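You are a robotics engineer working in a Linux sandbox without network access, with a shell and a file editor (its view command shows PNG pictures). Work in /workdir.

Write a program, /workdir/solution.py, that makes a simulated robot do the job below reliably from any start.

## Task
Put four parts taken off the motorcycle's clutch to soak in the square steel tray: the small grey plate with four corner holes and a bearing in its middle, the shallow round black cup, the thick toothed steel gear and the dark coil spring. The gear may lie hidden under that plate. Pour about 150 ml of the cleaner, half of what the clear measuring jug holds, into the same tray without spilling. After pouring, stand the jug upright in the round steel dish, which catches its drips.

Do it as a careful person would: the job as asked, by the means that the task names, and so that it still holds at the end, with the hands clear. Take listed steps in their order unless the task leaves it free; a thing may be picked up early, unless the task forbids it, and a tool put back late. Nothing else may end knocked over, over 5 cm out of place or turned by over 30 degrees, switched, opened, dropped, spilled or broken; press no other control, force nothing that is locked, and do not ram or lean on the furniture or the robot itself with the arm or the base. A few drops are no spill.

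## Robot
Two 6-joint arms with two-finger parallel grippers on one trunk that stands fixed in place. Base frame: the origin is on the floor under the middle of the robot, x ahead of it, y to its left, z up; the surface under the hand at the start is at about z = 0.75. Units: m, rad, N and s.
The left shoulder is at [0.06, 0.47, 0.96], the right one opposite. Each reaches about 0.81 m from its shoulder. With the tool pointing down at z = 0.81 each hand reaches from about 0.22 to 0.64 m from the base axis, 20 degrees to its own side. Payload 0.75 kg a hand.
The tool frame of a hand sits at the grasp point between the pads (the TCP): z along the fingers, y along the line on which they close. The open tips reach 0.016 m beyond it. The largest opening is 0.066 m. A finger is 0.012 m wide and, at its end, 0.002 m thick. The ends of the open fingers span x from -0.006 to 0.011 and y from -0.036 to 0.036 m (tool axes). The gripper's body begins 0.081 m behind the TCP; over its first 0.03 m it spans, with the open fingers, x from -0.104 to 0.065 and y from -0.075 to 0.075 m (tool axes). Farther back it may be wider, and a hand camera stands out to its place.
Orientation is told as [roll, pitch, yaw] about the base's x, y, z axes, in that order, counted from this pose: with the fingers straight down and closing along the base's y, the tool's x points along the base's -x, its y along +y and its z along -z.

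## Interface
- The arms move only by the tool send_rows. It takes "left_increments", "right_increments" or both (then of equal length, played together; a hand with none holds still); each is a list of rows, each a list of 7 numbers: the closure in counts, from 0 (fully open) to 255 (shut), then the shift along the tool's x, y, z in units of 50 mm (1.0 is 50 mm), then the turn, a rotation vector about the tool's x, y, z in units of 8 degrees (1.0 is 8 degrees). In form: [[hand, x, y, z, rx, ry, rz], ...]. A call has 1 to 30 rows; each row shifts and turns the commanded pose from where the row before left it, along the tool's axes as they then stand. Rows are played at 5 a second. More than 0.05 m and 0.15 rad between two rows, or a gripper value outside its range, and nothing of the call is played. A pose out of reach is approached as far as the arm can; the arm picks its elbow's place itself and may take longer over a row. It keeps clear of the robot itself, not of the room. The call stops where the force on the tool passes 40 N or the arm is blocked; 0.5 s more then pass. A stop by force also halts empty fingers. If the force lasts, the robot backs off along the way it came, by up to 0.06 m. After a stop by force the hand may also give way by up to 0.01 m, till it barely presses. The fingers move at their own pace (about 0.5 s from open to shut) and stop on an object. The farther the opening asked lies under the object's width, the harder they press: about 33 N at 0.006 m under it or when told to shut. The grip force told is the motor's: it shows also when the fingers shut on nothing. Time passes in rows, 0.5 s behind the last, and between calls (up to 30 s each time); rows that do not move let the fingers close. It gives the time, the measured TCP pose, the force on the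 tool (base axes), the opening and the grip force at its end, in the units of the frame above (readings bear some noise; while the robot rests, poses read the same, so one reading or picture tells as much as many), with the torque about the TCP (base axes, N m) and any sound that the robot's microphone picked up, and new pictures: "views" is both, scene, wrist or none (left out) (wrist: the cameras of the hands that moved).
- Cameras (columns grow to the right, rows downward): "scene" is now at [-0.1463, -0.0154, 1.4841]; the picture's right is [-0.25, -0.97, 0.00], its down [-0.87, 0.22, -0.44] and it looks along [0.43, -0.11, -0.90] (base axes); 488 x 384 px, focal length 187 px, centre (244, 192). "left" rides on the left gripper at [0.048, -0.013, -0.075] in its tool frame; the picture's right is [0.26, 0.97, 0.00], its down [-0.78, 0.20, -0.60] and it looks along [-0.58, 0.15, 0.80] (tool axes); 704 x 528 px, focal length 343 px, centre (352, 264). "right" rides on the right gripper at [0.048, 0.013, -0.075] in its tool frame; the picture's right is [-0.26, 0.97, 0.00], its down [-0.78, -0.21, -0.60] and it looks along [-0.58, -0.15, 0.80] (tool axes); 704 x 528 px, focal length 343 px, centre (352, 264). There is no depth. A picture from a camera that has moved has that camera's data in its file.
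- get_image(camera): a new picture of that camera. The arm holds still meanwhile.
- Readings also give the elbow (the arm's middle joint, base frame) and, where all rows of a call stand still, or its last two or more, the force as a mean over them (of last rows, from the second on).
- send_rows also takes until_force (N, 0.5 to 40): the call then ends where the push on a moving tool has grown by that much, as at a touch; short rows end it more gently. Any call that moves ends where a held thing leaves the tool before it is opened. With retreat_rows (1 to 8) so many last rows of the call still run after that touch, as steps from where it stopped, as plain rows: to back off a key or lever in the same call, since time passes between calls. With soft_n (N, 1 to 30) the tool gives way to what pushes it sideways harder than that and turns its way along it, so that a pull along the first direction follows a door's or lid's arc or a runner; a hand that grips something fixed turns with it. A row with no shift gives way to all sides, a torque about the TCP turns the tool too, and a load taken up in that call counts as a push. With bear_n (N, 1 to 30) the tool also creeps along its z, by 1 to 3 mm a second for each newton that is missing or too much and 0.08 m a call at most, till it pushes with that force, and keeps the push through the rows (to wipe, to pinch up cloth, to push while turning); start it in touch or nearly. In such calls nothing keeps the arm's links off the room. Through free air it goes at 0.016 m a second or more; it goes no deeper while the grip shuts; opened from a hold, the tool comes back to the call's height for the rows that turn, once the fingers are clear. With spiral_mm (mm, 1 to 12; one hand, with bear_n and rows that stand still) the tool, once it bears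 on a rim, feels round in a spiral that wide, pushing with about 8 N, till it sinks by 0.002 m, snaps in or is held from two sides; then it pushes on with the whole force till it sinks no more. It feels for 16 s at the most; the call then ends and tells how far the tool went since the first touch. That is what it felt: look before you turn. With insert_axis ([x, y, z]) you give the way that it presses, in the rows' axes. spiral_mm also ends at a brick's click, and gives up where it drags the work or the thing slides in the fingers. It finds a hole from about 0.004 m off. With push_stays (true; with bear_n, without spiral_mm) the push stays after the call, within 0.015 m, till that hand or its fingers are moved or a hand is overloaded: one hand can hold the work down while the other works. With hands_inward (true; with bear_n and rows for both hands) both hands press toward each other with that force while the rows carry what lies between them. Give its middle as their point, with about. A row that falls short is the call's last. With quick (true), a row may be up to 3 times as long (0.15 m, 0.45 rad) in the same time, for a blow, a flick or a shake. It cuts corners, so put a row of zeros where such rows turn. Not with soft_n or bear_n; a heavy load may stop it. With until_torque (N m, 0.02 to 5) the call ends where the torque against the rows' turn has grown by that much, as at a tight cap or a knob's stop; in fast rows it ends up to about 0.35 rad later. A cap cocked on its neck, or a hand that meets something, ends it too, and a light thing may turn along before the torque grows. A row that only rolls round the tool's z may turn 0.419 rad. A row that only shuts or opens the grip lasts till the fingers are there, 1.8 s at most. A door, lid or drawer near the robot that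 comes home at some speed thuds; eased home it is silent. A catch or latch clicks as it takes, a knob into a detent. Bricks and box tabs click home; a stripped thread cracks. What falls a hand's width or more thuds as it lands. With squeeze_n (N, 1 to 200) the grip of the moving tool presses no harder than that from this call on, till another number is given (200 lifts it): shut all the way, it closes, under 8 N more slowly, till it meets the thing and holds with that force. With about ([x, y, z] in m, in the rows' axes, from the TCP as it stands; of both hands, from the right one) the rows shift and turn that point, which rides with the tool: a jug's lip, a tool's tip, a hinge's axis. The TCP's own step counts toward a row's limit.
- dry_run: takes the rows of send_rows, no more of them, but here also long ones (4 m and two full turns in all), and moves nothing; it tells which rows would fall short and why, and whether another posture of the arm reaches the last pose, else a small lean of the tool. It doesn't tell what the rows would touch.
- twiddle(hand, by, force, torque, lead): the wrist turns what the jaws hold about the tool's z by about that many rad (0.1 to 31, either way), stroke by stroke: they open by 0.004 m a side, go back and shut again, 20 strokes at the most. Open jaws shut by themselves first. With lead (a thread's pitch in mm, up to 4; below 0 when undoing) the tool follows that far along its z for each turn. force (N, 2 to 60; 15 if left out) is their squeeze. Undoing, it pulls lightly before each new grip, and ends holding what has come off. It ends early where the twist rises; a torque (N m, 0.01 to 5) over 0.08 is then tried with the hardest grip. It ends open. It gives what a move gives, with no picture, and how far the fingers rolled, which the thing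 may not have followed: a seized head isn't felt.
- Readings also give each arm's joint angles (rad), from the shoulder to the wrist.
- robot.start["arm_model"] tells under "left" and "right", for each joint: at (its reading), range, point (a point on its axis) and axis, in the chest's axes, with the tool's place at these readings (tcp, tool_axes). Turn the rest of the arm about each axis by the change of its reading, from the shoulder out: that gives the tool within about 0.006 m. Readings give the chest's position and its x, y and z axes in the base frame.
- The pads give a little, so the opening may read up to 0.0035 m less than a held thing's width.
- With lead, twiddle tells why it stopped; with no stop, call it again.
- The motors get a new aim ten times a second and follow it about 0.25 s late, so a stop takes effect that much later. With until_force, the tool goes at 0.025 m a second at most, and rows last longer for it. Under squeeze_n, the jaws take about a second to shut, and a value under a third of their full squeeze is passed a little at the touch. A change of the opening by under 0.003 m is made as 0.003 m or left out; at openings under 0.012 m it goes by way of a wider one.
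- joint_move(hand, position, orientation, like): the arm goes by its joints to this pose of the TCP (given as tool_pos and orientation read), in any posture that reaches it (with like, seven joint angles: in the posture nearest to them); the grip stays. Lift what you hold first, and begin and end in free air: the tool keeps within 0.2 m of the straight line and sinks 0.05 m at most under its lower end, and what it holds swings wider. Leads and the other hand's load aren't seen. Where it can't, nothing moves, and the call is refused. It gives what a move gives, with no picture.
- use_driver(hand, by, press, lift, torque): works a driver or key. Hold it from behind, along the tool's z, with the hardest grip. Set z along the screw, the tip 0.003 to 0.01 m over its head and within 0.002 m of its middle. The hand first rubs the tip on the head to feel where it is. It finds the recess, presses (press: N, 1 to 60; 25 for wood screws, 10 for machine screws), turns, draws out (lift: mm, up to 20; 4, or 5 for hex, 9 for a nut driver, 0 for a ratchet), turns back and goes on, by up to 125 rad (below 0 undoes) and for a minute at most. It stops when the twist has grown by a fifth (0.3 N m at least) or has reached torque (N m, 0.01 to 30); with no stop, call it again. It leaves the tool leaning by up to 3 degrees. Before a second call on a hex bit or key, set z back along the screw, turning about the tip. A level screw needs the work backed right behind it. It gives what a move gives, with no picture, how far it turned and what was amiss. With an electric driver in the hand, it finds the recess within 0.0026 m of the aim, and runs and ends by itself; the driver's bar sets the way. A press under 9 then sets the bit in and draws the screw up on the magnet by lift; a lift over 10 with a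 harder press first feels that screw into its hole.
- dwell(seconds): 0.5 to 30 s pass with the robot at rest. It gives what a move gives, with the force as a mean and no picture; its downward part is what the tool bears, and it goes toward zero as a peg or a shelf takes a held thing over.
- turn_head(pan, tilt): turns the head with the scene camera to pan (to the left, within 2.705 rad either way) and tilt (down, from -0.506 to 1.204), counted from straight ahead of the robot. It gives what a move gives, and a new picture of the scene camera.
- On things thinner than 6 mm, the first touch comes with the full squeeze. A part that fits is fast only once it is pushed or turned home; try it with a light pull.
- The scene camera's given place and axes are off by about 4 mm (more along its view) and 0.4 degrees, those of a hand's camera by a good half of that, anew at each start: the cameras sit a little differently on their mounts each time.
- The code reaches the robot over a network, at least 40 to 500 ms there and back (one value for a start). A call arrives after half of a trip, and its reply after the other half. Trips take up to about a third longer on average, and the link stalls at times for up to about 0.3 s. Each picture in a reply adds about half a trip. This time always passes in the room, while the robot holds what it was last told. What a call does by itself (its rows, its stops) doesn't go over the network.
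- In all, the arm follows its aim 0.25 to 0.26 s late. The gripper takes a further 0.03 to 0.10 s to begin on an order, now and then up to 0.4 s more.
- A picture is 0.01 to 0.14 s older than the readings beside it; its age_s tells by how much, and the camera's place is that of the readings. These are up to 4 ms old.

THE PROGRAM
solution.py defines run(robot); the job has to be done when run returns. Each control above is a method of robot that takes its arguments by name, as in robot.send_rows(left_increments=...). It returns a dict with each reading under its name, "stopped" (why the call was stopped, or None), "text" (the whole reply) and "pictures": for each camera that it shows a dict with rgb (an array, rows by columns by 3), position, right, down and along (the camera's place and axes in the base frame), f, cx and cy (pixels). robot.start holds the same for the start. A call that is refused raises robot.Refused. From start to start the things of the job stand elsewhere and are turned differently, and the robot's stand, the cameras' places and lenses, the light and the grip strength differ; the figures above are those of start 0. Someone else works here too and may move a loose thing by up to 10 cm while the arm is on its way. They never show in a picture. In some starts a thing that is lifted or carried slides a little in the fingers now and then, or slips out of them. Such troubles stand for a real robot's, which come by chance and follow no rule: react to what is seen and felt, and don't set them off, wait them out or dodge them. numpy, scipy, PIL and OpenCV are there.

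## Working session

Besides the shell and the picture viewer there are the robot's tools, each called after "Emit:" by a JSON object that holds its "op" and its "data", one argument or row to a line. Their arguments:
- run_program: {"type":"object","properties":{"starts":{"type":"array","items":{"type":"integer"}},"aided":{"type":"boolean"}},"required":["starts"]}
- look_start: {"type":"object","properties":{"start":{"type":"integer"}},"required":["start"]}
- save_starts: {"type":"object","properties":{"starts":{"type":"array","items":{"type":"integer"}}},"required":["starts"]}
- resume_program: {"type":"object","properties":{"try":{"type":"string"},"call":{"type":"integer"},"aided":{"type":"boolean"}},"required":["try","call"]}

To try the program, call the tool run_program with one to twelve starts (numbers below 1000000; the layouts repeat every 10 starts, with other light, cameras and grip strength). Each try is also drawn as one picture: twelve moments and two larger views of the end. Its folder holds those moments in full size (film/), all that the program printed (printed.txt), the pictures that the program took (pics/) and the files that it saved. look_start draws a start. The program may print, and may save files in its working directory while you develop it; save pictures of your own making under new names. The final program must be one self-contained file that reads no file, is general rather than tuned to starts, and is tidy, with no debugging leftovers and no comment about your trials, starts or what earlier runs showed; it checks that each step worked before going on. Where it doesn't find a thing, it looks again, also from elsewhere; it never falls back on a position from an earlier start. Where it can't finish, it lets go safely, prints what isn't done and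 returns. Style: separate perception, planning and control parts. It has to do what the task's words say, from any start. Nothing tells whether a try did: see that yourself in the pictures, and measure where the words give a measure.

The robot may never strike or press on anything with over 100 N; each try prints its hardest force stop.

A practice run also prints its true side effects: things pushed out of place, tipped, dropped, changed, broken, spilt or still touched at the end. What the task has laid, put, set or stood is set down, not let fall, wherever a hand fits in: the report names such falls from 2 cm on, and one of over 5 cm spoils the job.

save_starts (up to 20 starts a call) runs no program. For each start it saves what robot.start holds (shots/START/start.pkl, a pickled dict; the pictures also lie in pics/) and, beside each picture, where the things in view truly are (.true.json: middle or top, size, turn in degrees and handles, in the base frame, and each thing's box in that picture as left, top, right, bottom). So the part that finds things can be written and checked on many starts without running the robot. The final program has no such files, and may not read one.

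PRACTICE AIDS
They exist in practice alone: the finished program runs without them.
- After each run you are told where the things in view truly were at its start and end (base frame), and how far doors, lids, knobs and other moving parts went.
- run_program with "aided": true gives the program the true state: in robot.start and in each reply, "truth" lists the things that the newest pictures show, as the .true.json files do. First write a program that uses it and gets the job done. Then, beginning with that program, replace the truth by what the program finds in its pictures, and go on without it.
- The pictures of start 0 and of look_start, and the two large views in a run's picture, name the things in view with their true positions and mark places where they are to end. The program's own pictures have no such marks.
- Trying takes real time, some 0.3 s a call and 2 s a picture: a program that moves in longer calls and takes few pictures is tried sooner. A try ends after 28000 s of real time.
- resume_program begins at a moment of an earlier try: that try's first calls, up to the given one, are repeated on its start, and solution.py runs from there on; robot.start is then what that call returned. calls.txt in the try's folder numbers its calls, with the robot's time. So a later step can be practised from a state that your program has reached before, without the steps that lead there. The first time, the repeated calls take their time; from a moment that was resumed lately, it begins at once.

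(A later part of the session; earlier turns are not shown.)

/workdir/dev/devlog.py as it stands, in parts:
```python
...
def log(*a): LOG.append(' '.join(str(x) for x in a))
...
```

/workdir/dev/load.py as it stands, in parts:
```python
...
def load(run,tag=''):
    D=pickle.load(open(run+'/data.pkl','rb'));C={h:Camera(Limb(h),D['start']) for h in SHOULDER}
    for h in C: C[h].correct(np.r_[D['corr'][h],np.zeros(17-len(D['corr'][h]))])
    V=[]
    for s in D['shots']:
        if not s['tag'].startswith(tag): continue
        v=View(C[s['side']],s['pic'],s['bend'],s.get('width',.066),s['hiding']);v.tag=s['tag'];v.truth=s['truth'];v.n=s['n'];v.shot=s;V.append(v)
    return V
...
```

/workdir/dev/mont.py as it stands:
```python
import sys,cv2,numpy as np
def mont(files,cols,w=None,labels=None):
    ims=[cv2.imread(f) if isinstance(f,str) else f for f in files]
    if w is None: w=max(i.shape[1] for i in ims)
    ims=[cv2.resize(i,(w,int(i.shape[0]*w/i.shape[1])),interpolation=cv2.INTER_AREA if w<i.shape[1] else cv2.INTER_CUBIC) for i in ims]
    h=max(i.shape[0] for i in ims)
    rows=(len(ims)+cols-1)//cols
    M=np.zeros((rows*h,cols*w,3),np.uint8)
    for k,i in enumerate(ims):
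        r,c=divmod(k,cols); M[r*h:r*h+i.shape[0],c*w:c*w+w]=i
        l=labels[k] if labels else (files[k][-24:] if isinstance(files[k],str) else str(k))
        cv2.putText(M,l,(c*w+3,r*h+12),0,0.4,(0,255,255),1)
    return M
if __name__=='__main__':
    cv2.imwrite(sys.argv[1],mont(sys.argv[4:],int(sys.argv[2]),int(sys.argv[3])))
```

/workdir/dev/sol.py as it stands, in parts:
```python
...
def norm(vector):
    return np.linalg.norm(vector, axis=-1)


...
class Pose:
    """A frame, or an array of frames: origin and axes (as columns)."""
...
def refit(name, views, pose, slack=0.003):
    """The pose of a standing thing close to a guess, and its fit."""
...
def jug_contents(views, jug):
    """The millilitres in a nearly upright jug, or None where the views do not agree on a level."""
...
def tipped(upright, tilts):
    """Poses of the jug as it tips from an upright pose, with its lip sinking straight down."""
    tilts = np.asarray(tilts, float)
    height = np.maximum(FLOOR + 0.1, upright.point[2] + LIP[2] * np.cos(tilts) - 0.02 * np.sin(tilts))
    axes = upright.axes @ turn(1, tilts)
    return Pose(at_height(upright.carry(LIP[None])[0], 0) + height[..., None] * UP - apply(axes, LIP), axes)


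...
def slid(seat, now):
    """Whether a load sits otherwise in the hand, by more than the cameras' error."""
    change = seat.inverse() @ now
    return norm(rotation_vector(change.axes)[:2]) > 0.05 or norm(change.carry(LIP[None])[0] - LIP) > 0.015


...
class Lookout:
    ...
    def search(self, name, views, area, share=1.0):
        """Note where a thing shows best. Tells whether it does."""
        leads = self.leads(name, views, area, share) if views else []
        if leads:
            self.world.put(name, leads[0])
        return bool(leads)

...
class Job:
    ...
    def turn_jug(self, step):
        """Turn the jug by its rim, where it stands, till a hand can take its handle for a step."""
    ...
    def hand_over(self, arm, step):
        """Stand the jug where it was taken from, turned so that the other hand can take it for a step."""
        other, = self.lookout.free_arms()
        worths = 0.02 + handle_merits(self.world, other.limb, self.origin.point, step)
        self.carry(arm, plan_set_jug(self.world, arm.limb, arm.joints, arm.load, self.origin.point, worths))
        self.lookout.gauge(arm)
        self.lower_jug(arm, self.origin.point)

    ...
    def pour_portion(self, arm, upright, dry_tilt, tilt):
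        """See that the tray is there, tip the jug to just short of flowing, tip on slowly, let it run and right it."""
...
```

Emit:
{"op": "run_program", "data": {
  "starts": [48,51,52,55,56,57,58,59],
  "aided": true
}}

```text
start 48: the program ran to its end; ended at 766 s after 345 calls; force stops 0; side effects: none; picture: runs/028_start48/film.png
truly, at the start (base frame, m): clutch lifter plate middle [0.582, 0.066, 0.774], turned -112.0 degrees; steel soaking tray middle [0.324, 0.11, 0.77], turned -84.0 degrees; oil spinner cup middle [0.535, 0.044, 0.76], turned -90.0 degrees; primary drive gear middle [0.589, 0.079, 0.76], turned -90.0 degrees; used clutch spring middle [0.522, 0.2, 0.759], turned -90.0 degrees; measuring jug middle [0.339, -0.1, 0.822], turned -90.0 degrees; steel bolt dish middle [0.521, -0.173, 0.766], turned 180.0 degrees; wire brush middle [0.215, -0.27, 0.77], turned 88.0 degrees; blue plastic scraper middle [0.324, -0.244, 0.761], turned 85.0 degrees; socket extension bar middle [0.594, 0.252, 0.763], turned -90.0 degrees
truly, at the end (base frame, m): clutch lifter plate middle [0.359, 0.141, 0.76], turned -50.0 degrees; steel soaking tray middle [0.324, 0.11, 0.77], turned -84.0 degrees; oil spinner cup middle [0.286, 0.084, 0.761], turned 133.0 degrees; primary drive gear middle [0.365, 0.078, 0.761], turned -102.0 degrees; measuring jug middle [0.523, -0.188, 0.826], turned -81.0 degrees; steel bolt dish middle [0.521, -0.173, 0.766], turned 180.0 degrees; blue plastic scraper middle [0.324, -0.244, 0.761], turned 85.0 degrees; wire brush middle [0.215, -0.27, 0.77], turned 88.0 degrees; low round stool middle [0.516, 0.553, 0.833], turned -90.0 degrees; new friction plate middle [0.465, -0.498, 0.76],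 turned -57.0 degrees; new friction plate middle [0.465, -0.497, 0.757], turned -68.0 degrees; new friction plate middle [0.465, -0.496, 0.754], turned -79.0 degrees; new friction plate middle [0.465, -0.495, 0.751], turned -90.0 degrees; oily grey rag middle [0.24, -0.55, 0.758], its own corners [[0.301, -0.473, 0.751], [0.335, -0.562, 0.751], [0.211, -0.656, 0.751], [0.151, -0.539, 0.749]], 72% lying open
Done.

start 51: the program ran to its end; ended at 760 s after 345 calls; force stops 0; side effects: none; picture: runs/028_start51/film.png
truly, at the start (base frame, m): clutch lifter plate middle [0.632, 0.116, 0.774], turned -112.0 degrees; steel soaking tray middle [0.365, 0.188, 0.77], turned 167.0 degrees; oil spinner cup middle [0.585, 0.094, 0.76], turned -90.0 degrees; primary drive gear middle [0.639, 0.129, 0.76], turned -90.0 degrees; used clutch spring middle [0.572, 0.25, 0.759], turned -90.0 degrees; measuring jug middle [0.389, -0.05, 0.822], turned -90.0 degrees; steel bolt dish middle [0.548, -0.2, 0.766], turned -83.0 degrees; wire brush middle [0.265, -0.22, 0.77], turned 88.0 degrees; blue plastic scraper middle [0.374, -0.194, 0.761], turned 85.0 degrees; socket extension bar middle [0.644, 0.302, 0.763], turned -90.0 degrees; small nut middle [0.604, 0.443, 0.752], turned -80.0 degrees; low round stool middle [0.566, 0.603, 0.833], turned -90.0 degrees; steel socket middle [0.681, 0.172, 0.764], turned -163.0 degrees; short steel bar middle [0.706, 0.256, 0.755], turned -90.0 degrees; black side panel middle [0.653, 0.101, 0.762], turned -90.0 degrees
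truly, at the end (base frame, m): clutch lifter plate middle [0.41, 0.216, 0.76], turned -59.0 degrees; steel soaking tray middle [0.365, 0.188, 0.77], turned 167.0 degrees; oil spinner cup middle [0.337, 0.151, 0.761], turned 159.0 degrees; primary drive gear middle [0.402, 0.15, 0.761], turned -92.0 degrees; used clutch spring middle [0.331, 0.229, 0.763], turned 89.0 degrees; measuring jug middle [0.546, -0.215, 0.826], turned -92.0 degrees; steel bolt dish middle [0.548, -0.2, 0.766], turned -83.0 degrees; blue plastic scraper middle [0.374, -0.194, 0.761], turned 85.0 degrees; oily grey rag middle [0.29, -0.5, 0.758], its own corners [[0.351, -0.423, 0.751], [0.385, -0.512, 0.751], [0.261, -0.606, 0.751], [0.201, -0.489, 0.749]], 72% lying open; wire brush middle [0.265, -0.22, 0.77], turned 88.0 degrees; new friction plate middle [0.515, -0.448, 0.76], turned -57.0 degrees; new friction plate middle [0.515, -0.447, 0.757], turned -68.0 degrees; new friction plate middle [0.515, -0.446, 0.754], turned -79.0 degrees; new friction plate middle [0.515, -0.445, 0.751], turned -90.0 degrees; low round stool middle [0.566, 0.603, 0.833], turned -90.0 degrees
Done.

start 52: the program ran to its end; ended at 1170 s after 526 calls; force stops 0; side effects: none; picture: runs/028_start52/film.png
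truly, at the start (base frame, m): clutch lifter plate middle [0.582, 0.066, 0.774], turned -112.0 degrees; steel soaking tray middle [0.312, 0.25, 0.77], turned -4.0 degrees; oil spinner cup middle [0.535, 0.044, 0.76], turned -90.0 degrees; primary drive gear middle [0.589, 0.079, 0.76], turned -90.0 degrees; used clutch spring middle [0.522, 0.2, 0.759], turned -90.0 degrees; measuring jug middle [0.288, -0.021, 0.822], turned 101.0 degrees; steel bolt dish middle [0.513, -0.224, 0.766], turned 91.0 degrees; wire brush middle [0.215, -0.27, 0.77], turned 88.0 degrees; blue plastic scraper middle [0.324, -0.244, 0.761], turned 85.0 degrees; black side panel middle [0.603, 0.051, 0.762], turned -90.0 degrees; clutch flange bolt middle [0.617, 0.034, 0.757], turned 75.0 degrees
truly, at the end (base frame, m): clutch lifter plate middle [0.277, 0.215, 0.76], turned 153.0 degrees; steel soaking tray middle [0.312, 0.25, 0.77], turned -4.0 degrees; oil spinner cup middle [0.351, 0.271, 0.761], turned -69.0 degrees; primary drive gear middle [0.34, 0.199, 0.761], turned -132.0 degrees; measuring jug middle [0.506, -0.211, 0.826], turned 130.0 degrees; steel bolt dish middle [0.513, -0.224, 0.766], turned 91.0 degrees; blue plastic scraper middle [0.324, -0.244, 0.761], turned 85.0 degrees; wire brush middle [0.215, -0.27, 0.77], turned 88.0 degrees; low round stool middle [0.516, 0.553, 0.833], turned -90.0 degrees; new friction plate middle [0.465, -0.498, 0.76], turned -57.0 degrees; new friction plate middle [0.465, -0.497, 0.757], turned -68.0 degrees; new friction plate middle [0.465, -0.496, 0.754], turned -79.0 degrees; new friction plate middle [0.465, -0.495, 0.751], turned -90.0 degrees; oily grey rag middle [0.24, -0.55, 0.758], its own corners [[0.301, -0.473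, 0.751], [0.335, -0.562, 0.751], [0.211, -0.656, 0.751], [0.151, -0.539, 0.749]], 72% lying open
Done.

start 55: the program ran to its end; ended at 1244 s after 502 calls; force stops 0; side effects: none; picture: runs/028_start55/film.png
truly, at the start (base frame, m): clutch lifter plate middle [0.582, 0.066, 0.774], turned -112.0 degrees; steel soaking tray middle [0.321, 0.247, 0.77], turned 104.0 degrees; oil spinner cup middle [0.535, 0.044, 0.76], turned -90.0 degrees; primary drive gear middle [0.589, 0.079, 0.76], turned -90.0 degrees; used clutch spring middle [0.522, 0.2, 0.759], turned -90.0 degrees; measuring jug middle [0.281, 0.029, 0.822], turned 144.0 degrees; steel bolt dish middle [0.486, -0.257, 0.766], turned 138.0 degrees; socket extension bar middle [0.594, 0.253, 0.763], turned -90.0 degrees; wire brush middle [0.215, -0.27, 0.77], turned 88.0 degrees; small nut middle [0.554, 0.393, 0.752], turned -80.0 degrees; blue plastic scraper middle [0.324, -0.244, 0.761], turned 85.0 degrees; steel socket middle [0.631, 0.122, 0.764], turned -163.0 degrees; low round stool middle [0.515, 0.553, 0.833], turned -90.0 degrees; short steel bar middle [0.656, 0.206, 0.755], turned -90.0 degrees; black side panel middle [0.603, 0.051, 0.762], turned -90.0 degrees; clutch flange bolt middle [0.636, 0.071, 0.758], turned 56.0 degrees
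truly, at the end (base frame, m): clutch lifter plate middle [0.35, 0.284, 0.76], turned -61.0 degrees; steel soaking tray middle [0.321, 0.247, 0.77], turned 104.0 degrees; oil spinner cup middle [0.294, 0.22, 0.761], turned 145.0 degrees; primary drive gear middle [0.358, 0.206, 0.761], turned -133.0 degrees; measuring jug middle [0.477, -0.243, 0.826], turned 120.0 degrees; steel bolt dish middle [0.486, -0.257, 0.766], turned 138.0 degrees; blue plastic scraper middle [0.324, -0.244, 0.761], turned 85.0 degrees; low round stool middle [0.515, 0.553, 0.833], turned -90.0 degrees; wire brush middle [0.215, -0.27, 0.77], turned 88.0 degrees; new friction plate middle [0.465, -0.498, 0.76], turned -57.0 degrees; new friction plate middle [0.465, -0.497, 0.757], turned -68.0 degrees; new friction plate middle [0.465, -0.496, 0.754], turned -79.0 degrees; new friction plate middle [0.465, -0.495, 0.751], turned -90.0 degrees; oily grey rag middle [0.24, -0.55, 0.758], its own corners [[0.301, -0.473, 0.751], [0.336, -0.562, 0.751], [0.211, -0.656, 0.751], [0.151, -0.539, 0.749]], 72% lying open
Done.

start 56: the program ran to its end; ended at 744 s after 342 calls; force stops 0; side effects: none; picture: runs/028_start56/film.png
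truly, at the start (base frame, m): clutch lifter plate middle [0.632, 0.066, 0.774], turned -112.0 degrees; steel soaking tray middle [0.328, 0.212, 0.77], turned 63.0 degrees; oil spinner cup middle [0.585, 0.044, 0.76], turned -90.0 degrees; primary drive gear middle [0.639, 0.079, 0.76], turned -90.0 degrees; used clutch spring middle [0.572, 0.2, 0.759], turned -90.0 degrees; measuring jug middle [0.389, -0.1, 0.822], turned -90.0 degrees; steel bolt dish middle [0.524, -0.3, 0.766], turned 17.0 degrees; wire brush middle [0.265, -0.27, 0.77], turned 88.0 degrees; blue plastic scraper middle [0.374, -0.244, 0.761], turned 85.0 degrees; socket extension bar middle [0.644, 0.253, 0.763], turned -90.0 degrees; steel socket middle [0.681, 0.122, 0.764], turned -163.0 degrees; black side panel middle [0.653, 0.051, 0.762], turned -90.0 degrees; clutch flange bolt middle [0.667, 0.034, 0.757], turned 75.0 degrees; short steel bar middle [0.706, 0.206, 0.755], turned -90.0 degrees; clutch flange bolt middle [0.686, 0.071, 0.758], turned 56.0 degrees; clutch flange bolt middle [0.686, 0.057, 0.757], turned 61.0 degrees
truly, at the end (base frame, m): clutch lifter plate middle [0.276, 0.194, 0.76], turned 114.0 degrees; steel soaking tray middle [0.328, 0.212, 0.77], turned 63.0 degrees; oil spinner cup middle [0.373, 0.225, 0.761], turned -61.0 degrees; primary drive gear middle [0.341, 0.16, 0.761], turned -140.0 degrees; measuring jug middle [0.519, -0.311, 0.826], turned -111.0 degrees; steel bolt dish middle [0.524, -0.3, 0.766], turned 17.0 degrees; blue plastic scraper middle [0.374, -0.244, 0.761], turned 85.0 degrees; wire brush middle [0.265, -0.27, 0.77], turned 88.0 degrees; oily grey rag middle [0.29, -0.55, 0.758], its own corners [[0.351, -0.473, 0.751],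 [0.386, -0.562, 0.751], [0.261, -0.656, 0.751], [0.201, -0.539, 0.749]], 72% lying open; low round stool middle [0.565, 0.553, 0.833], turned -90.0 degrees; new friction plate middle [0.515, -0.498, 0.76], turned -57.0 degrees; new friction plate middle [0.515, -0.497, 0.757], turned -68.0 degrees; new friction plate middle [0.515, -0.496, 0.754], turned -79.0 degrees; new friction plate middle [0.515, -0.495, 0.751], turned -90.0 degrees
Done.

start 57: the program ran to its end; ended at 819 s after 342 calls; force stops 0; side effects: none; picture: runs/028_start57/film.png
truly, at the start (base frame, m): clutch lifter plate middle [0.632, 0.066, 0.774], turned -112.0 degrees; steel soaking tray middle [0.381, 0.102, 0.77], turned 5.0 degrees; oil spinner cup middle [0.585, 0.044, 0.76], turned -90.0 degrees; primary drive gear middle [0.639, 0.079, 0.76], turned -90.0 degrees; used clutch spring middle [0.572, 0.2, 0.759], turned -90.0 degrees; measuring jug middle [0.389, -0.1, 0.822], turned -90.0 degrees; steel bolt dish middle [0.564, -0.308, 0.766], turned -176.0 degrees; wire brush middle [0.265, -0.27, 0.77], turned 88.0 degrees; blue plastic scraper middle [0.374, -0.244, 0.761], turned 85.0 degrees
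truly, at the end (base frame, m): clutch lifter plate middle [0.417, 0.146, 0.76], turned -38.0 degrees; steel soaking tray middle [0.381, 0.102, 0.77], turned 4.0 degrees; oil spinner cup middle [0.356, 0.058, 0.761], turned 158.0 degrees; primary drive gear middle [0.426, 0.072, 0.761], turned -80.0 degrees; measuring jug middle [0.547, -0.314, 0.826], turned -127.0 degrees; steel bolt dish middle [0.564, -0.308, 0.766], turned -176.0 degrees; blue plastic scraper middle [0.374, -0.244, 0.761], turned 85.0 degrees; wire brush middle [0.265, -0.27, 0.77], turned 88.0 degrees; low round stool middle [0.565, 0.553, 0.833], turned -90.0 degrees; oily grey rag middle [0.29, -0.55, 0.758], its own corners [[0.351, -0.473, 0.751], [0.386, -0.562, 0.751], [0.261, -0.656, 0.751], [0.201, -0.539, 0.749]], 72% lying open; new friction plate middle [0.515, -0.498, 0.76], turned -57.0 degrees; new friction plate middle [0.515, -0.497, 0.757], turned -68.0 degrees; new friction plate middle [0.515, -0.496, 0.754], turned -79.0 degrees; new friction plate middle [0.515, -0.495, 0.751], turned -90.0 degrees
Done.

start 58: the program ran to its end; ended at 855 s after 334 calls; force stops 0; side effects: none; picture: runs/028_start58/film.png
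truly, at the start (base frame, m): clutch lifter plate middle [0.582, 0.066, 0.774], turned -112.0 degrees; steel soaking tray middle [0.324, 0.11, 0.77], turned -84.0 degrees; oil spinner cup middle [0.535, 0.044, 0.76], turned -90.0 degrees; primary drive gear middle [0.589, 0.079, 0.76], turned -90.0 degrees; used clutch spring middle [0.522, 0.2, 0.759], turned -90.0 degrees; measuring jug middle [0.339, -0.1, 0.822], turned -90.0 degrees; steel bolt dish middle [0.521, -0.173, 0.766], turned 180.0 degrees; wire brush middle [0.215, -0.27, 0.77], turned 88.0 degrees; blue plastic scraper middle [0.324, -0.244, 0.761], turned 85.0 degrees; socket extension bar middle [0.594, 0.252, 0.763], turned -90.0 degrees; steel socket middle [0.631, 0.122, 0.764], turned -163.0 degrees; black side panel middle [0.603, 0.051, 0.762], turned -90.0 degrees; short steel bar middle [0.656, 0.206, 0.755], turned -90.0 degrees; clutch flange bolt middle [0.636, 0.071, 0.758], turned 56.0 degrees; clutch flange bolt middle [0.636, 0.057, 0.757], turned 61.0 degrees; small washer middle [0.633, -0.225, 0.751], turned -90.0 degrees
truly, at the end (base frame, m): clutch lifter plate middle [0.36, 0.143, 0.76], turned -49.0 degrees; steel soaking tray middle [0.324, 0.11, 0.77], turned -84.0 degrees; oil spinner cup middle [0.288, 0.084, 0.761], turned 137.0 degrees; primary drive gear middle [0.363, 0.08, 0.761], turned -102.0 degrees; measuring jug middle [0.519, -0.186, 0.826], turned -90.0 degrees; steel bolt dish middle [0.521, -0.173, 0.766], turned 180.0 degrees; blue plastic scraper middle [0.324, -0.244, 0.761], turned 85.0 degrees; low round stool middle [0.516, 0.553, 0.833], turned -90.0 degrees; wire brush middle [0.215, -0.27, 0.77], turned 88.0 degrees; new friction plate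 middle [0.465, -0.498, 0.76], turned -57.0 degrees; new friction plate middle [0.465, -0.497, 0.757], turned -68.0 degrees; new friction plate middle [0.465, -0.496, 0.754], turned -79.0 degrees; new friction plate middle [0.465, -0.495, 0.751], turned -90.0 degrees; oily grey rag middle [0.24, -0.55, 0.758], its own corners [[0.301, -0.473, 0.751], [0.335, -0.562, 0.751], [0.211, -0.656, 0.751], [0.151, -0.539, 0.749]], 72% lying open
Done.

start 59: the program ran to its end; ended at 735 s after 348 calls; force stops 0; side effects: none; picture: runs/028_start59/film.png
truly, at the start (base frame, m): clutch lifter plate middle [0.582, 0.066, 0.774], turned -112.0 degrees; steel soaking tray middle [0.29, 0.216, 0.77], turned -169.0 degrees; oil spinner cup middle [0.535, 0.044, 0.76], turned -90.0 degrees; primary drive gear middle [0.589, 0.079, 0.76], turned -90.0 degrees; used clutch spring middle [0.522, 0.2, 0.759], turned -90.0 degrees; measuring jug middle [0.339, -0.1, 0.822], turned -90.0 degrees; steel bolt dish middle [0.518, -0.242, 0.766], turned 85.0 degrees; wire brush middle [0.215, -0.27, 0.77], turned 88.0 degrees; blue plastic scraper middle [0.324, -0.244, 0.761], turned 85.0 degrees
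truly, at the end (base frame, m): clutch lifter plate middle [0.32, 0.253, 0.76], turned -37.0 degrees; steel soaking tray middle [0.29, 0.216, 0.77], turned -169.0 degrees; oil spinner cup middle [0.257, 0.187, 0.761], turned 144.0 degrees; primary drive gear middle [0.335, 0.19, 0.761], turned -85.0 degrees; measuring jug middle [0.518, -0.252, 0.826], turned -90.0 degrees; steel bolt dish middle [0.518, -0.242, 0.766], turned 85.0 degrees; blue plastic scraper middle [0.324, -0.244, 0.761], turned 85.0 degrees; wire brush middle [0.215, -0.27, 0.77], turned 88.0 degrees; low round stool middle [0.516, 0.553, 0.833], turned -90.0 degrees; new friction plate middle [0.465, -0.498, 0.76], turned -57.0 degrees; new friction plate middle [0.465, -0.497, 0.757], turned -68.0 degrees; new friction plate middle [0.465, -0.496, 0.754], turned -79.0 degrees; new friction plate middle [0.465, -0.495, 0.751], turned -90.0 degrees; oily grey rag middle [0.24, -0.55, 0.758], its own corners [[0.301, -0.473, 0.751], [0.335, -0.562, 0.751], [0.211, -0.656, 0.751], [0.151, -0.539, 0.749]], 72% lying open
Done.
```

```bash
cd /workdir; cat > dev/pl <<'EOF'
#!/bin/bash
for d in "$@"; do echo -n "${d##*start}: "; grep -E "jug_contents|tipped|slid|pour_portion|hand_over|turn_jug" $d/log.txt | sed -E 's/.*jug_contents.*= *([0-9]+|None).*/\1/; s/.*tipped.* t([0-9.]+) true ([0-9.a-zA-Z]+).*/[t\1]/; s/.*slid.*= *(\w+).*/slid:\1/; s/.*pour_portion.*/P/; s/.*hand_over.*/HAND/; s/.*turn_jug.*/TURN/' | tr '\n' ' '; echo; done
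EOF
chmod +x dev/pl; dev/pl runs/028_*; cat runs/028_*/log.txt | grep -E "SOUND|STOP|WEAK"; for r in runs/028_*; do grep shut $r/log.txt | sed -E 's/.* e (\[[^]]*\]).*/\1/; s/ +/ /g' | tr '\n' ' '; echo; done
cat > dev/w14.py <<'EOF'
exec(open('dev/load.py').read())
for r in sys.argv[1:]:
    V=load(r,'locate:jug');o=[]
    for vs in (V[:5],V[-5:]):
        p,f=refit('jug',vs,Pose(*vs[0].shot['things']['jug']));o.append([jug_contents(vs,p)]+[jug_contents([v],p) for v in vs[:3]])
    fm=lambda a:' '.join('%.0f'%x if x else '-' for x in a)
    print(r[-2:],fm(o[0]),'|',fm(o[1]),'| poured %.0f'%((o[0][0] or 0)-(o[1][0] or 0)))
EOF
timeout 500 python3 -u dev/w14.py runs/028_* runs/027_*
```

```text
48: 306 298 290 295 P [t64.8] 204 202 slid:False P [t67.6] 159 159 157 
51: 307 297 302 291 291 P [t64.6] 237 239 slid:False P [t69.6] 165 157 156 157 
52: 296 TURN 296 308 284 294 288 P [t65.4] 187 203 213 196 slid:False P [t68.3] 135 157 144 146 HAND 140 151 TURN 152 141 143 
55: 298 296 None 297 None 303 P [t65.3] 241 238 slid:True P [t64.7] None 208 195 201 slid:False P [t68.2] 144 157 147 HAND 143 149 152 147 
56: 291 295 298 289 289 P [t65.0] 210 204 slid:False P [t68.9] 139 140 137 
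57: 310 294 299 296 P [t64.5] 233 234 slid:False P [t69.6] 146 143 142 
58: 311 296 294 P [t64.2] 212 213 slid:False P [t67.8] 152 152 148 
59: 291 297 293 P [t64.6] 218 216 slid:False P [t69.0] 149 145 138 
[ 0.6 -0.8 2.9] [ 0.1 -0.1 0.5] [ 0.5 -1.4 -1.4] [-0.3 1.2 0.2] [ 0. -0.3 0.4] 
[-2.2 1.1 0.3] [ 0.7 -0.8 -0.9] [ 0.2 0.3 -1.5] [ 0.3 -0.2 1. ] [0.8 1.3 3.9] 
[0.7 0.5 0.8] [-1.5 0.3 -0.4] [ 1.1 1.4 -0.4] [-0.3 -0.1 -0.8] [ 1.6 0.1 -0. ] [ 0.4 -1.7 0.6] [ 0.6 0.3 -1.6] [-0.2 2.3 1.4] 
[-0.2 -0.2 -0.6] [-1. -0.2 -1. ] [ 0.5 -0.1 1.7] [-0.5 0.3 -0.4] [-1.1 -1. 1.2] [-1.5 1.4 3. ] 
[ 0.9 0.3 -1.1] [1.1 1.3 1.6] [ 0.2 -1.1 1.6] [-1. -0.1 -3.6] [1.6 1.7 4. ] 
[-0.2 0.6 0.9] [ 0.3 -0.1 -0.4] [ 2.7 -0.4 1.3] [0.1 0.7 0.2] [ 0.4 -0.7 3.2] 
[0.5 1. 1.3] [ 1.1 -0.7 1.2] [ 0.9 -0.3 1. ] [ 2.4 -0.7 2.8] [ 1.7 -0.1 1.9] 
[ 1.4 -0.1 0.3] [ 0.8 -0.9 -1.1] [ 1.3 -1.5 0.8] [-0.5 0.5 0.2] [ 0.3 -0.6 1.1] 
48 306 306 299 311 | 163 162 164 163 | poured 142
51 308 311 298 311 | 161 162 160 158 | poured 147
52 297 303 306 296 | 151 145 152 155 | poured 146
55 299 301 302 297 | 150 151 151 147 | poured 149
56 292 291 291 292 | 142 136 144 142 | poured 150
57 311 311 312 308 | 148 149 150 144 | poured 162
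58 313 309 317 313 | 150 150 151 129 | poured 163
59 292 291 293 290 | 149 147 152 146 | poured 143
40 308 307 307 309 | 158 158 155 160 | poured 150
43 306 310 309 302 | 144 144 144 145 | poured 162
44 309 312 308 306 | 159 161 157 146 | poured 150
47 297 300 294 294 | 154 160 151 153 | poured 143
48 308 305 303 313 | 158 156 157 158 | poured 150
49 312 314 314 309 | 162 160 163 137 | poured 150
```

View /workdir/runs/028_start52/film.png

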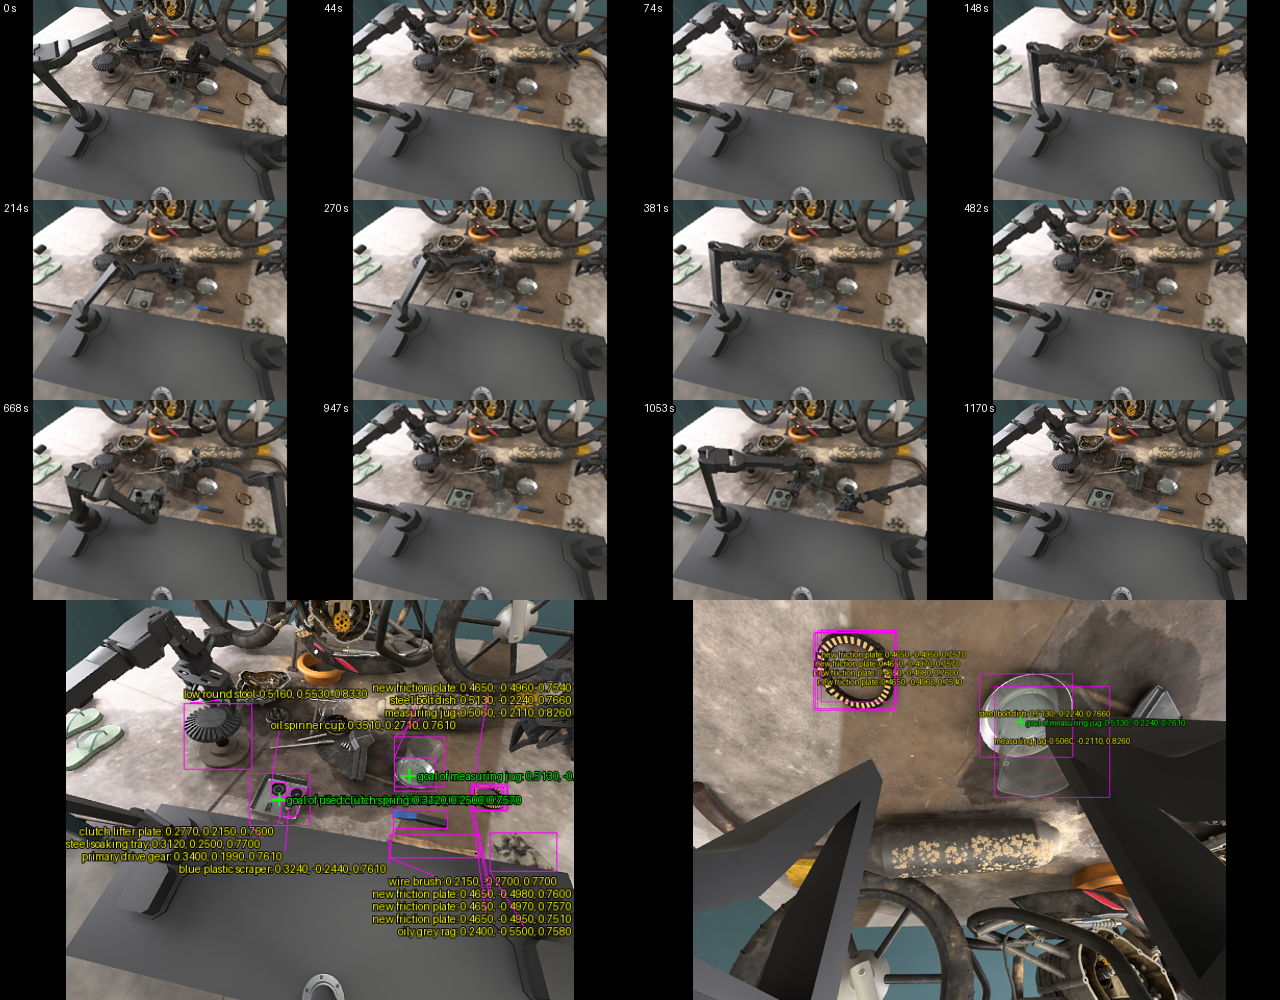

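```bash
cd /workdir; cat > dev/w15.py <<'EOF'
import re,sys,ast,numpy as np
for r in sys.argv[1:]:
    try: L=open(r+'/log.txt').read().split('\n')
    except: continue
    for i,l in enumerate(L):
        m=re.search(r'~FREE (.*) @(\S+) (\[.*?\]) -> (\[.*?\]) y .* (\[\[.*)',l)
        if m:
            a,b,h=[np.array(ast.literal_eval(m[k])) for k in (3,4,5)];d=np.linalg.norm(a-b)
            near=np.linalg.norm(h-b,axis=1).min()
            if d>.012 and near>.07 and (b[2]<.78 or 'jug' in m[1]) and abs(a[2]-b[2])<.004 and np.linalg.norm(a-b)<.12: print(r[5:],m[1],m[2],'d%.3f'%d,'hand %.2f'%near,[x[:40] for x in L[:i] if x.startswith('>')][-1:])
EOF
python3 dev/w15.py runs/0[12]*_start* | cut -c1-160 | head -40; ls runs | sed 's/.*start//' | sort -n | uniq | tr '\n' ' '
```

```text
022_start31 steel soaking tray 67-68 d0.046 hand 0.14 ['> 56 166s locate plate']
022_start31 steel soaking tray 68-69 d0.036 hand 0.11 ['> 56 166s locate plate']
028_start57 measuring jug 328-329 d0.012 hand 0.15 ['> 325 774s set_down right [ 0.5423 -0.36']
0 1 2 3 4 5 6 7 8 9 12 15 22 23 31 32 35 36 40 43 44 47 48 49 51 52 55 56 57 58 59 
```

```bash
cd /workdir; dev/lg 028_start57 'stand_jug' 'glide|FREE|seat|set_down|refit_jug|model|carry' 24; for r in runs/027_* runs/028_*; do echo -n "${r: -2}: "; sed -n '/bring_jug/,$p' $r/log.txt | grep -E "FREE meas" | python3 -c "
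import sys,re,ast,numpy as np
for l in sys.stdin:
    m=re.search(r'@(\S+) (\[.*?\]) -> (\[.*?\]) y (\S+) t (\S+)',l);a,b=[np.array(ast.literal_eval(m[k])) for k in (2,3)];print(m[1],((b-a)*1e3).round(0),'t'+m[5],end='; ')
print()"; done
```

```text
> 309 728s carry right Plan(0.97 [ 0.543 -0.366  0.948] h-25 l1.55)
   ~seat jug 310 [-46.  63.  -6.] t 1 w0.0086
   323 refit_jug V86+3 [ 0.5731 -0.3071  0.8139] y70 t1.1 = [ 0.5733 -0.3077  0.8133] y67 t1.4 f0.30  
      true tilt 1 [0.557, -0.322, 0.886] model [ 0.5731 -0.3071  0.8139] y70 t1.1
   glide 325 right err [ 0.2 -1.6 -1.6] [ 0.1  0.4 -0.1] w0.0086
> 325 774s set_down right [ 0.5423 -0.366   0.8847] y-115 t91.3
   glide 326 right err [ 0.4 -1.4 -0.5] [ 0.3  0.2 -0.2] w0.0086
   glide 327 right err [-0.2 -0.3  2.5] [ 0.1 -0.7  0. ] w0.0086
   ~FREE measuring jug @328-329 [0.558, -0.319, 0.826] -> [0.547, -0.314, 0.826] y -127.0 t 0 [[0.35, 0.37, 1.11], [0.5, -0.37, 0.96]]
   glide 329 right err [2.1 1.1 8.7] [ 0.5 -1.6  0.3] w0.0307
   341 refit_jug V89+5 [ 0.566  -0.2979  0.7545] y52 t0.0 = [ 0.5665 -0.2978  0.7545] y54 t0.2 f0.33  
      true tilt 0 [0.547, -0.314, 0.826] model [ 0.566  -0.2979  0.7545] y52 t0.0
40: 
43: 
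44: 
47: 
48: 
49: 
48: 
51: 
52: 443-444 [-8. -1.  1.] t1; 
55: 
56: 
57: 328-329 [-11.   5.   0.] t0; 
58: 
59: 
```

```bash
cd /workdir; sed -n 1,96p dev/src/10_kin.py
```

```text
# ======================================================================================
# Kinematics
# ======================================================================================

SHOULDER = {'left': np.array([0.06, 0.47, 0.96]), 'right': np.array([0.06, -0.47, 0.96])}
MIRROR = {'left': np.array([-1, 1, 1, -1, 1, -1]), 'right': np.ones(6)}
UPPER_ARM, FOREARM, HAND_LENGTH = np.array([0.0596, 0.0, 0.3]), 0.3, 0.2
JOINT_LOW = np.array([-3.054, -1.815, 0.035, -3.054, -1.83, -3.054])
JOINT_HIGH = np.array([3.054, 1.2217, 3.107, 3.054, 2.199, 3.054])
FINGERS_DOWN = np.diag([-1.0, 1.0, -1.0])
WRIST_TO_TOOL = turn(1, np.pi / 2)
FULL_OPENING = 0.066
SHOULDER_STRENGTH = 1.22        # kg m that the shoulder lifts with some reserve
PARKED = {1: np.array([0.35, -0.3, 1.75, 0.0, 1.5, 0.0]),         # for each side that the wrist bends to
          -1: np.array([0.35, -0.3, 2.3, 0.0, -0.4, 0.0])}


def tool_axes(heading, lean, spin=0.0):
    """Axes of a hand that points down, leans its fingers towards a heading and spins about them."""
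    return turn(2, heading) @ turn(1, -np.asarray(lean)) @ FINGERS_DOWN @ turn(2, spin)


class Limb:
    """The linkage of one arm. Joint vectors are the motors' readings; any array of them will do."""

    def __init__(self, side):
        self.side = side
        self.base = standing(SHOULDER[side])    # calibration corrects the base and the offsets
        self.offsets = np.zeros(6)
        self.posture = None

    def links(self, joints):
        """Elbow, wrist and tool pose."""
        q = np.moveaxis((joints + self.offsets) * MIRROR[self.side], -1, 0)
        upper = self.base.axes @ turn(2, q[0]) @ turn(1, q[1])
        lower = upper @ turn(1, q[2] - np.pi / 2)
        hand = lower @ turn(0, q[3]) @ turn(1, q[4]) @ turn(0, q[5])
        elbow = self.base.point + upper @ UPPER_ARM
        wrist = elbow + FOREARM * lower[..., 0]
        return elbow, wrist, Pose(wrist + HAND_LENGTH * hand[..., 0], hand @ WRIST_TO_TOOL)

    def tool(self, joints):
        return self.links(joints)[2]

    def solve(self, tool, bend):
        """Joint vectors for tool poses, with the wrist bent to the given side; NaN out of reach."""
        tool = self.base.inverse() @ tool
        wrist = tool.point - HAND_LENGTH * tool.axes[..., 2]
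        span, upper, kink = norm(wrist), norm(UPPER_ARM), np.arctan2(UPPER_ARM[0], UPPER_ARM[2])
        with np.errstate(invalid='ignore'):
            at_shoulder = np.arccos((upper ** 2 + span ** 2 - FOREARM ** 2) / (2 * upper * span))
            at_elbow = np.arccos((upper ** 2 + FOREARM ** 2 - span ** 2) / (2 * upper * FOREARM))
        base = bearing(wrist)
        shoulder = np.arctan2(norm(wrist[..., :2]), wrist[..., 2]) - at_shoulder - kink
        elbow = np.pi - at_elbow + kink
        rest = transposed(turn(2, base) @ turn(1, shoulder + elbow - np.pi / 2)) @ tool.axes @ WRIST_TO_TOOL.T
        return MIRROR[self.side] * np.stack([
            base, shoulder, elbow,
            np.arctan2(bend * rest[..., 1, 0], -bend * rest[..., 2, 0]),
            bend * np.arccos(np.clip(rest[..., 0, 0], -1, 1)),
            np.arctan2(bend * rest[..., 0, 1], bend * rest[..., 0, 2])], -1) - self.offsets

    def moment(self, joints, mass, centre):
        """The kg m on the shoulder, with a mass in the hand whose centre is given in the tool frame."""
        elbow, wrist, tool = self.links(joints)
        outward = unit((wrist - self.base.point) * [1, 1, 0])
        weights = ((0.79, (self.base.point + elbow) / 2), (0.74, (elbow + wrist) / 2),
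                   (0.96, wrist + 0.09 * tool.axes[..., 2]), (mass, tool.point + apply(tool.axes, centre)))
        return sum(kilograms * ((place - self.base.point) * outward).sum(-1) for kilograms, place in weights)

    def spheres(self, joints, opening=FULL_OPENING):
        """Centres and radii of spheres that cover the hand, the forearm and, last, the upper arm."""
        elbow, wrist, tool = self.links(joints)
        hand = hand_spheres(opening)
        share = np.linspace(0, 1, 7)[:, None]
        upper = self.base.point + share * (elbow - self.base.point)[..., None, :]
        lower = elbow[..., None, :] + share * (wrist - elbow)[..., None, :]
        return np.concatenate([tool.carry(hand[:, :3]), lower, upper], -2), np.r_[hand[:, 3], [0.04] * 14]


def bend_of(joints):
    return 1 if joints[4] > 0 else -1


def comfort(joints):
    """How far postures are from joint limits, a straight wrist, and a straight or folded elbow; bad below 0."""
    limits = np.minimum(joints - JOINT_LOW, JOINT_HIGH - joints).min(-1) - 0.07
    margin = np.minimum(limits, np.minimum(np.abs(joints[..., 4]) - 0.25, 1.14 - np.abs(joints[..., 2] - 1.56)))
    return np.nan_to_num(margin, nan=-1.0)


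def read_tool(reply, side):
    axes = Rotation.from_euler('xyz', reply[side + '_orientation']).as_matrix() @ FINGERS_DOWN
    return Pose(np.array(reply[side + '_tool_pos']), axes)
```

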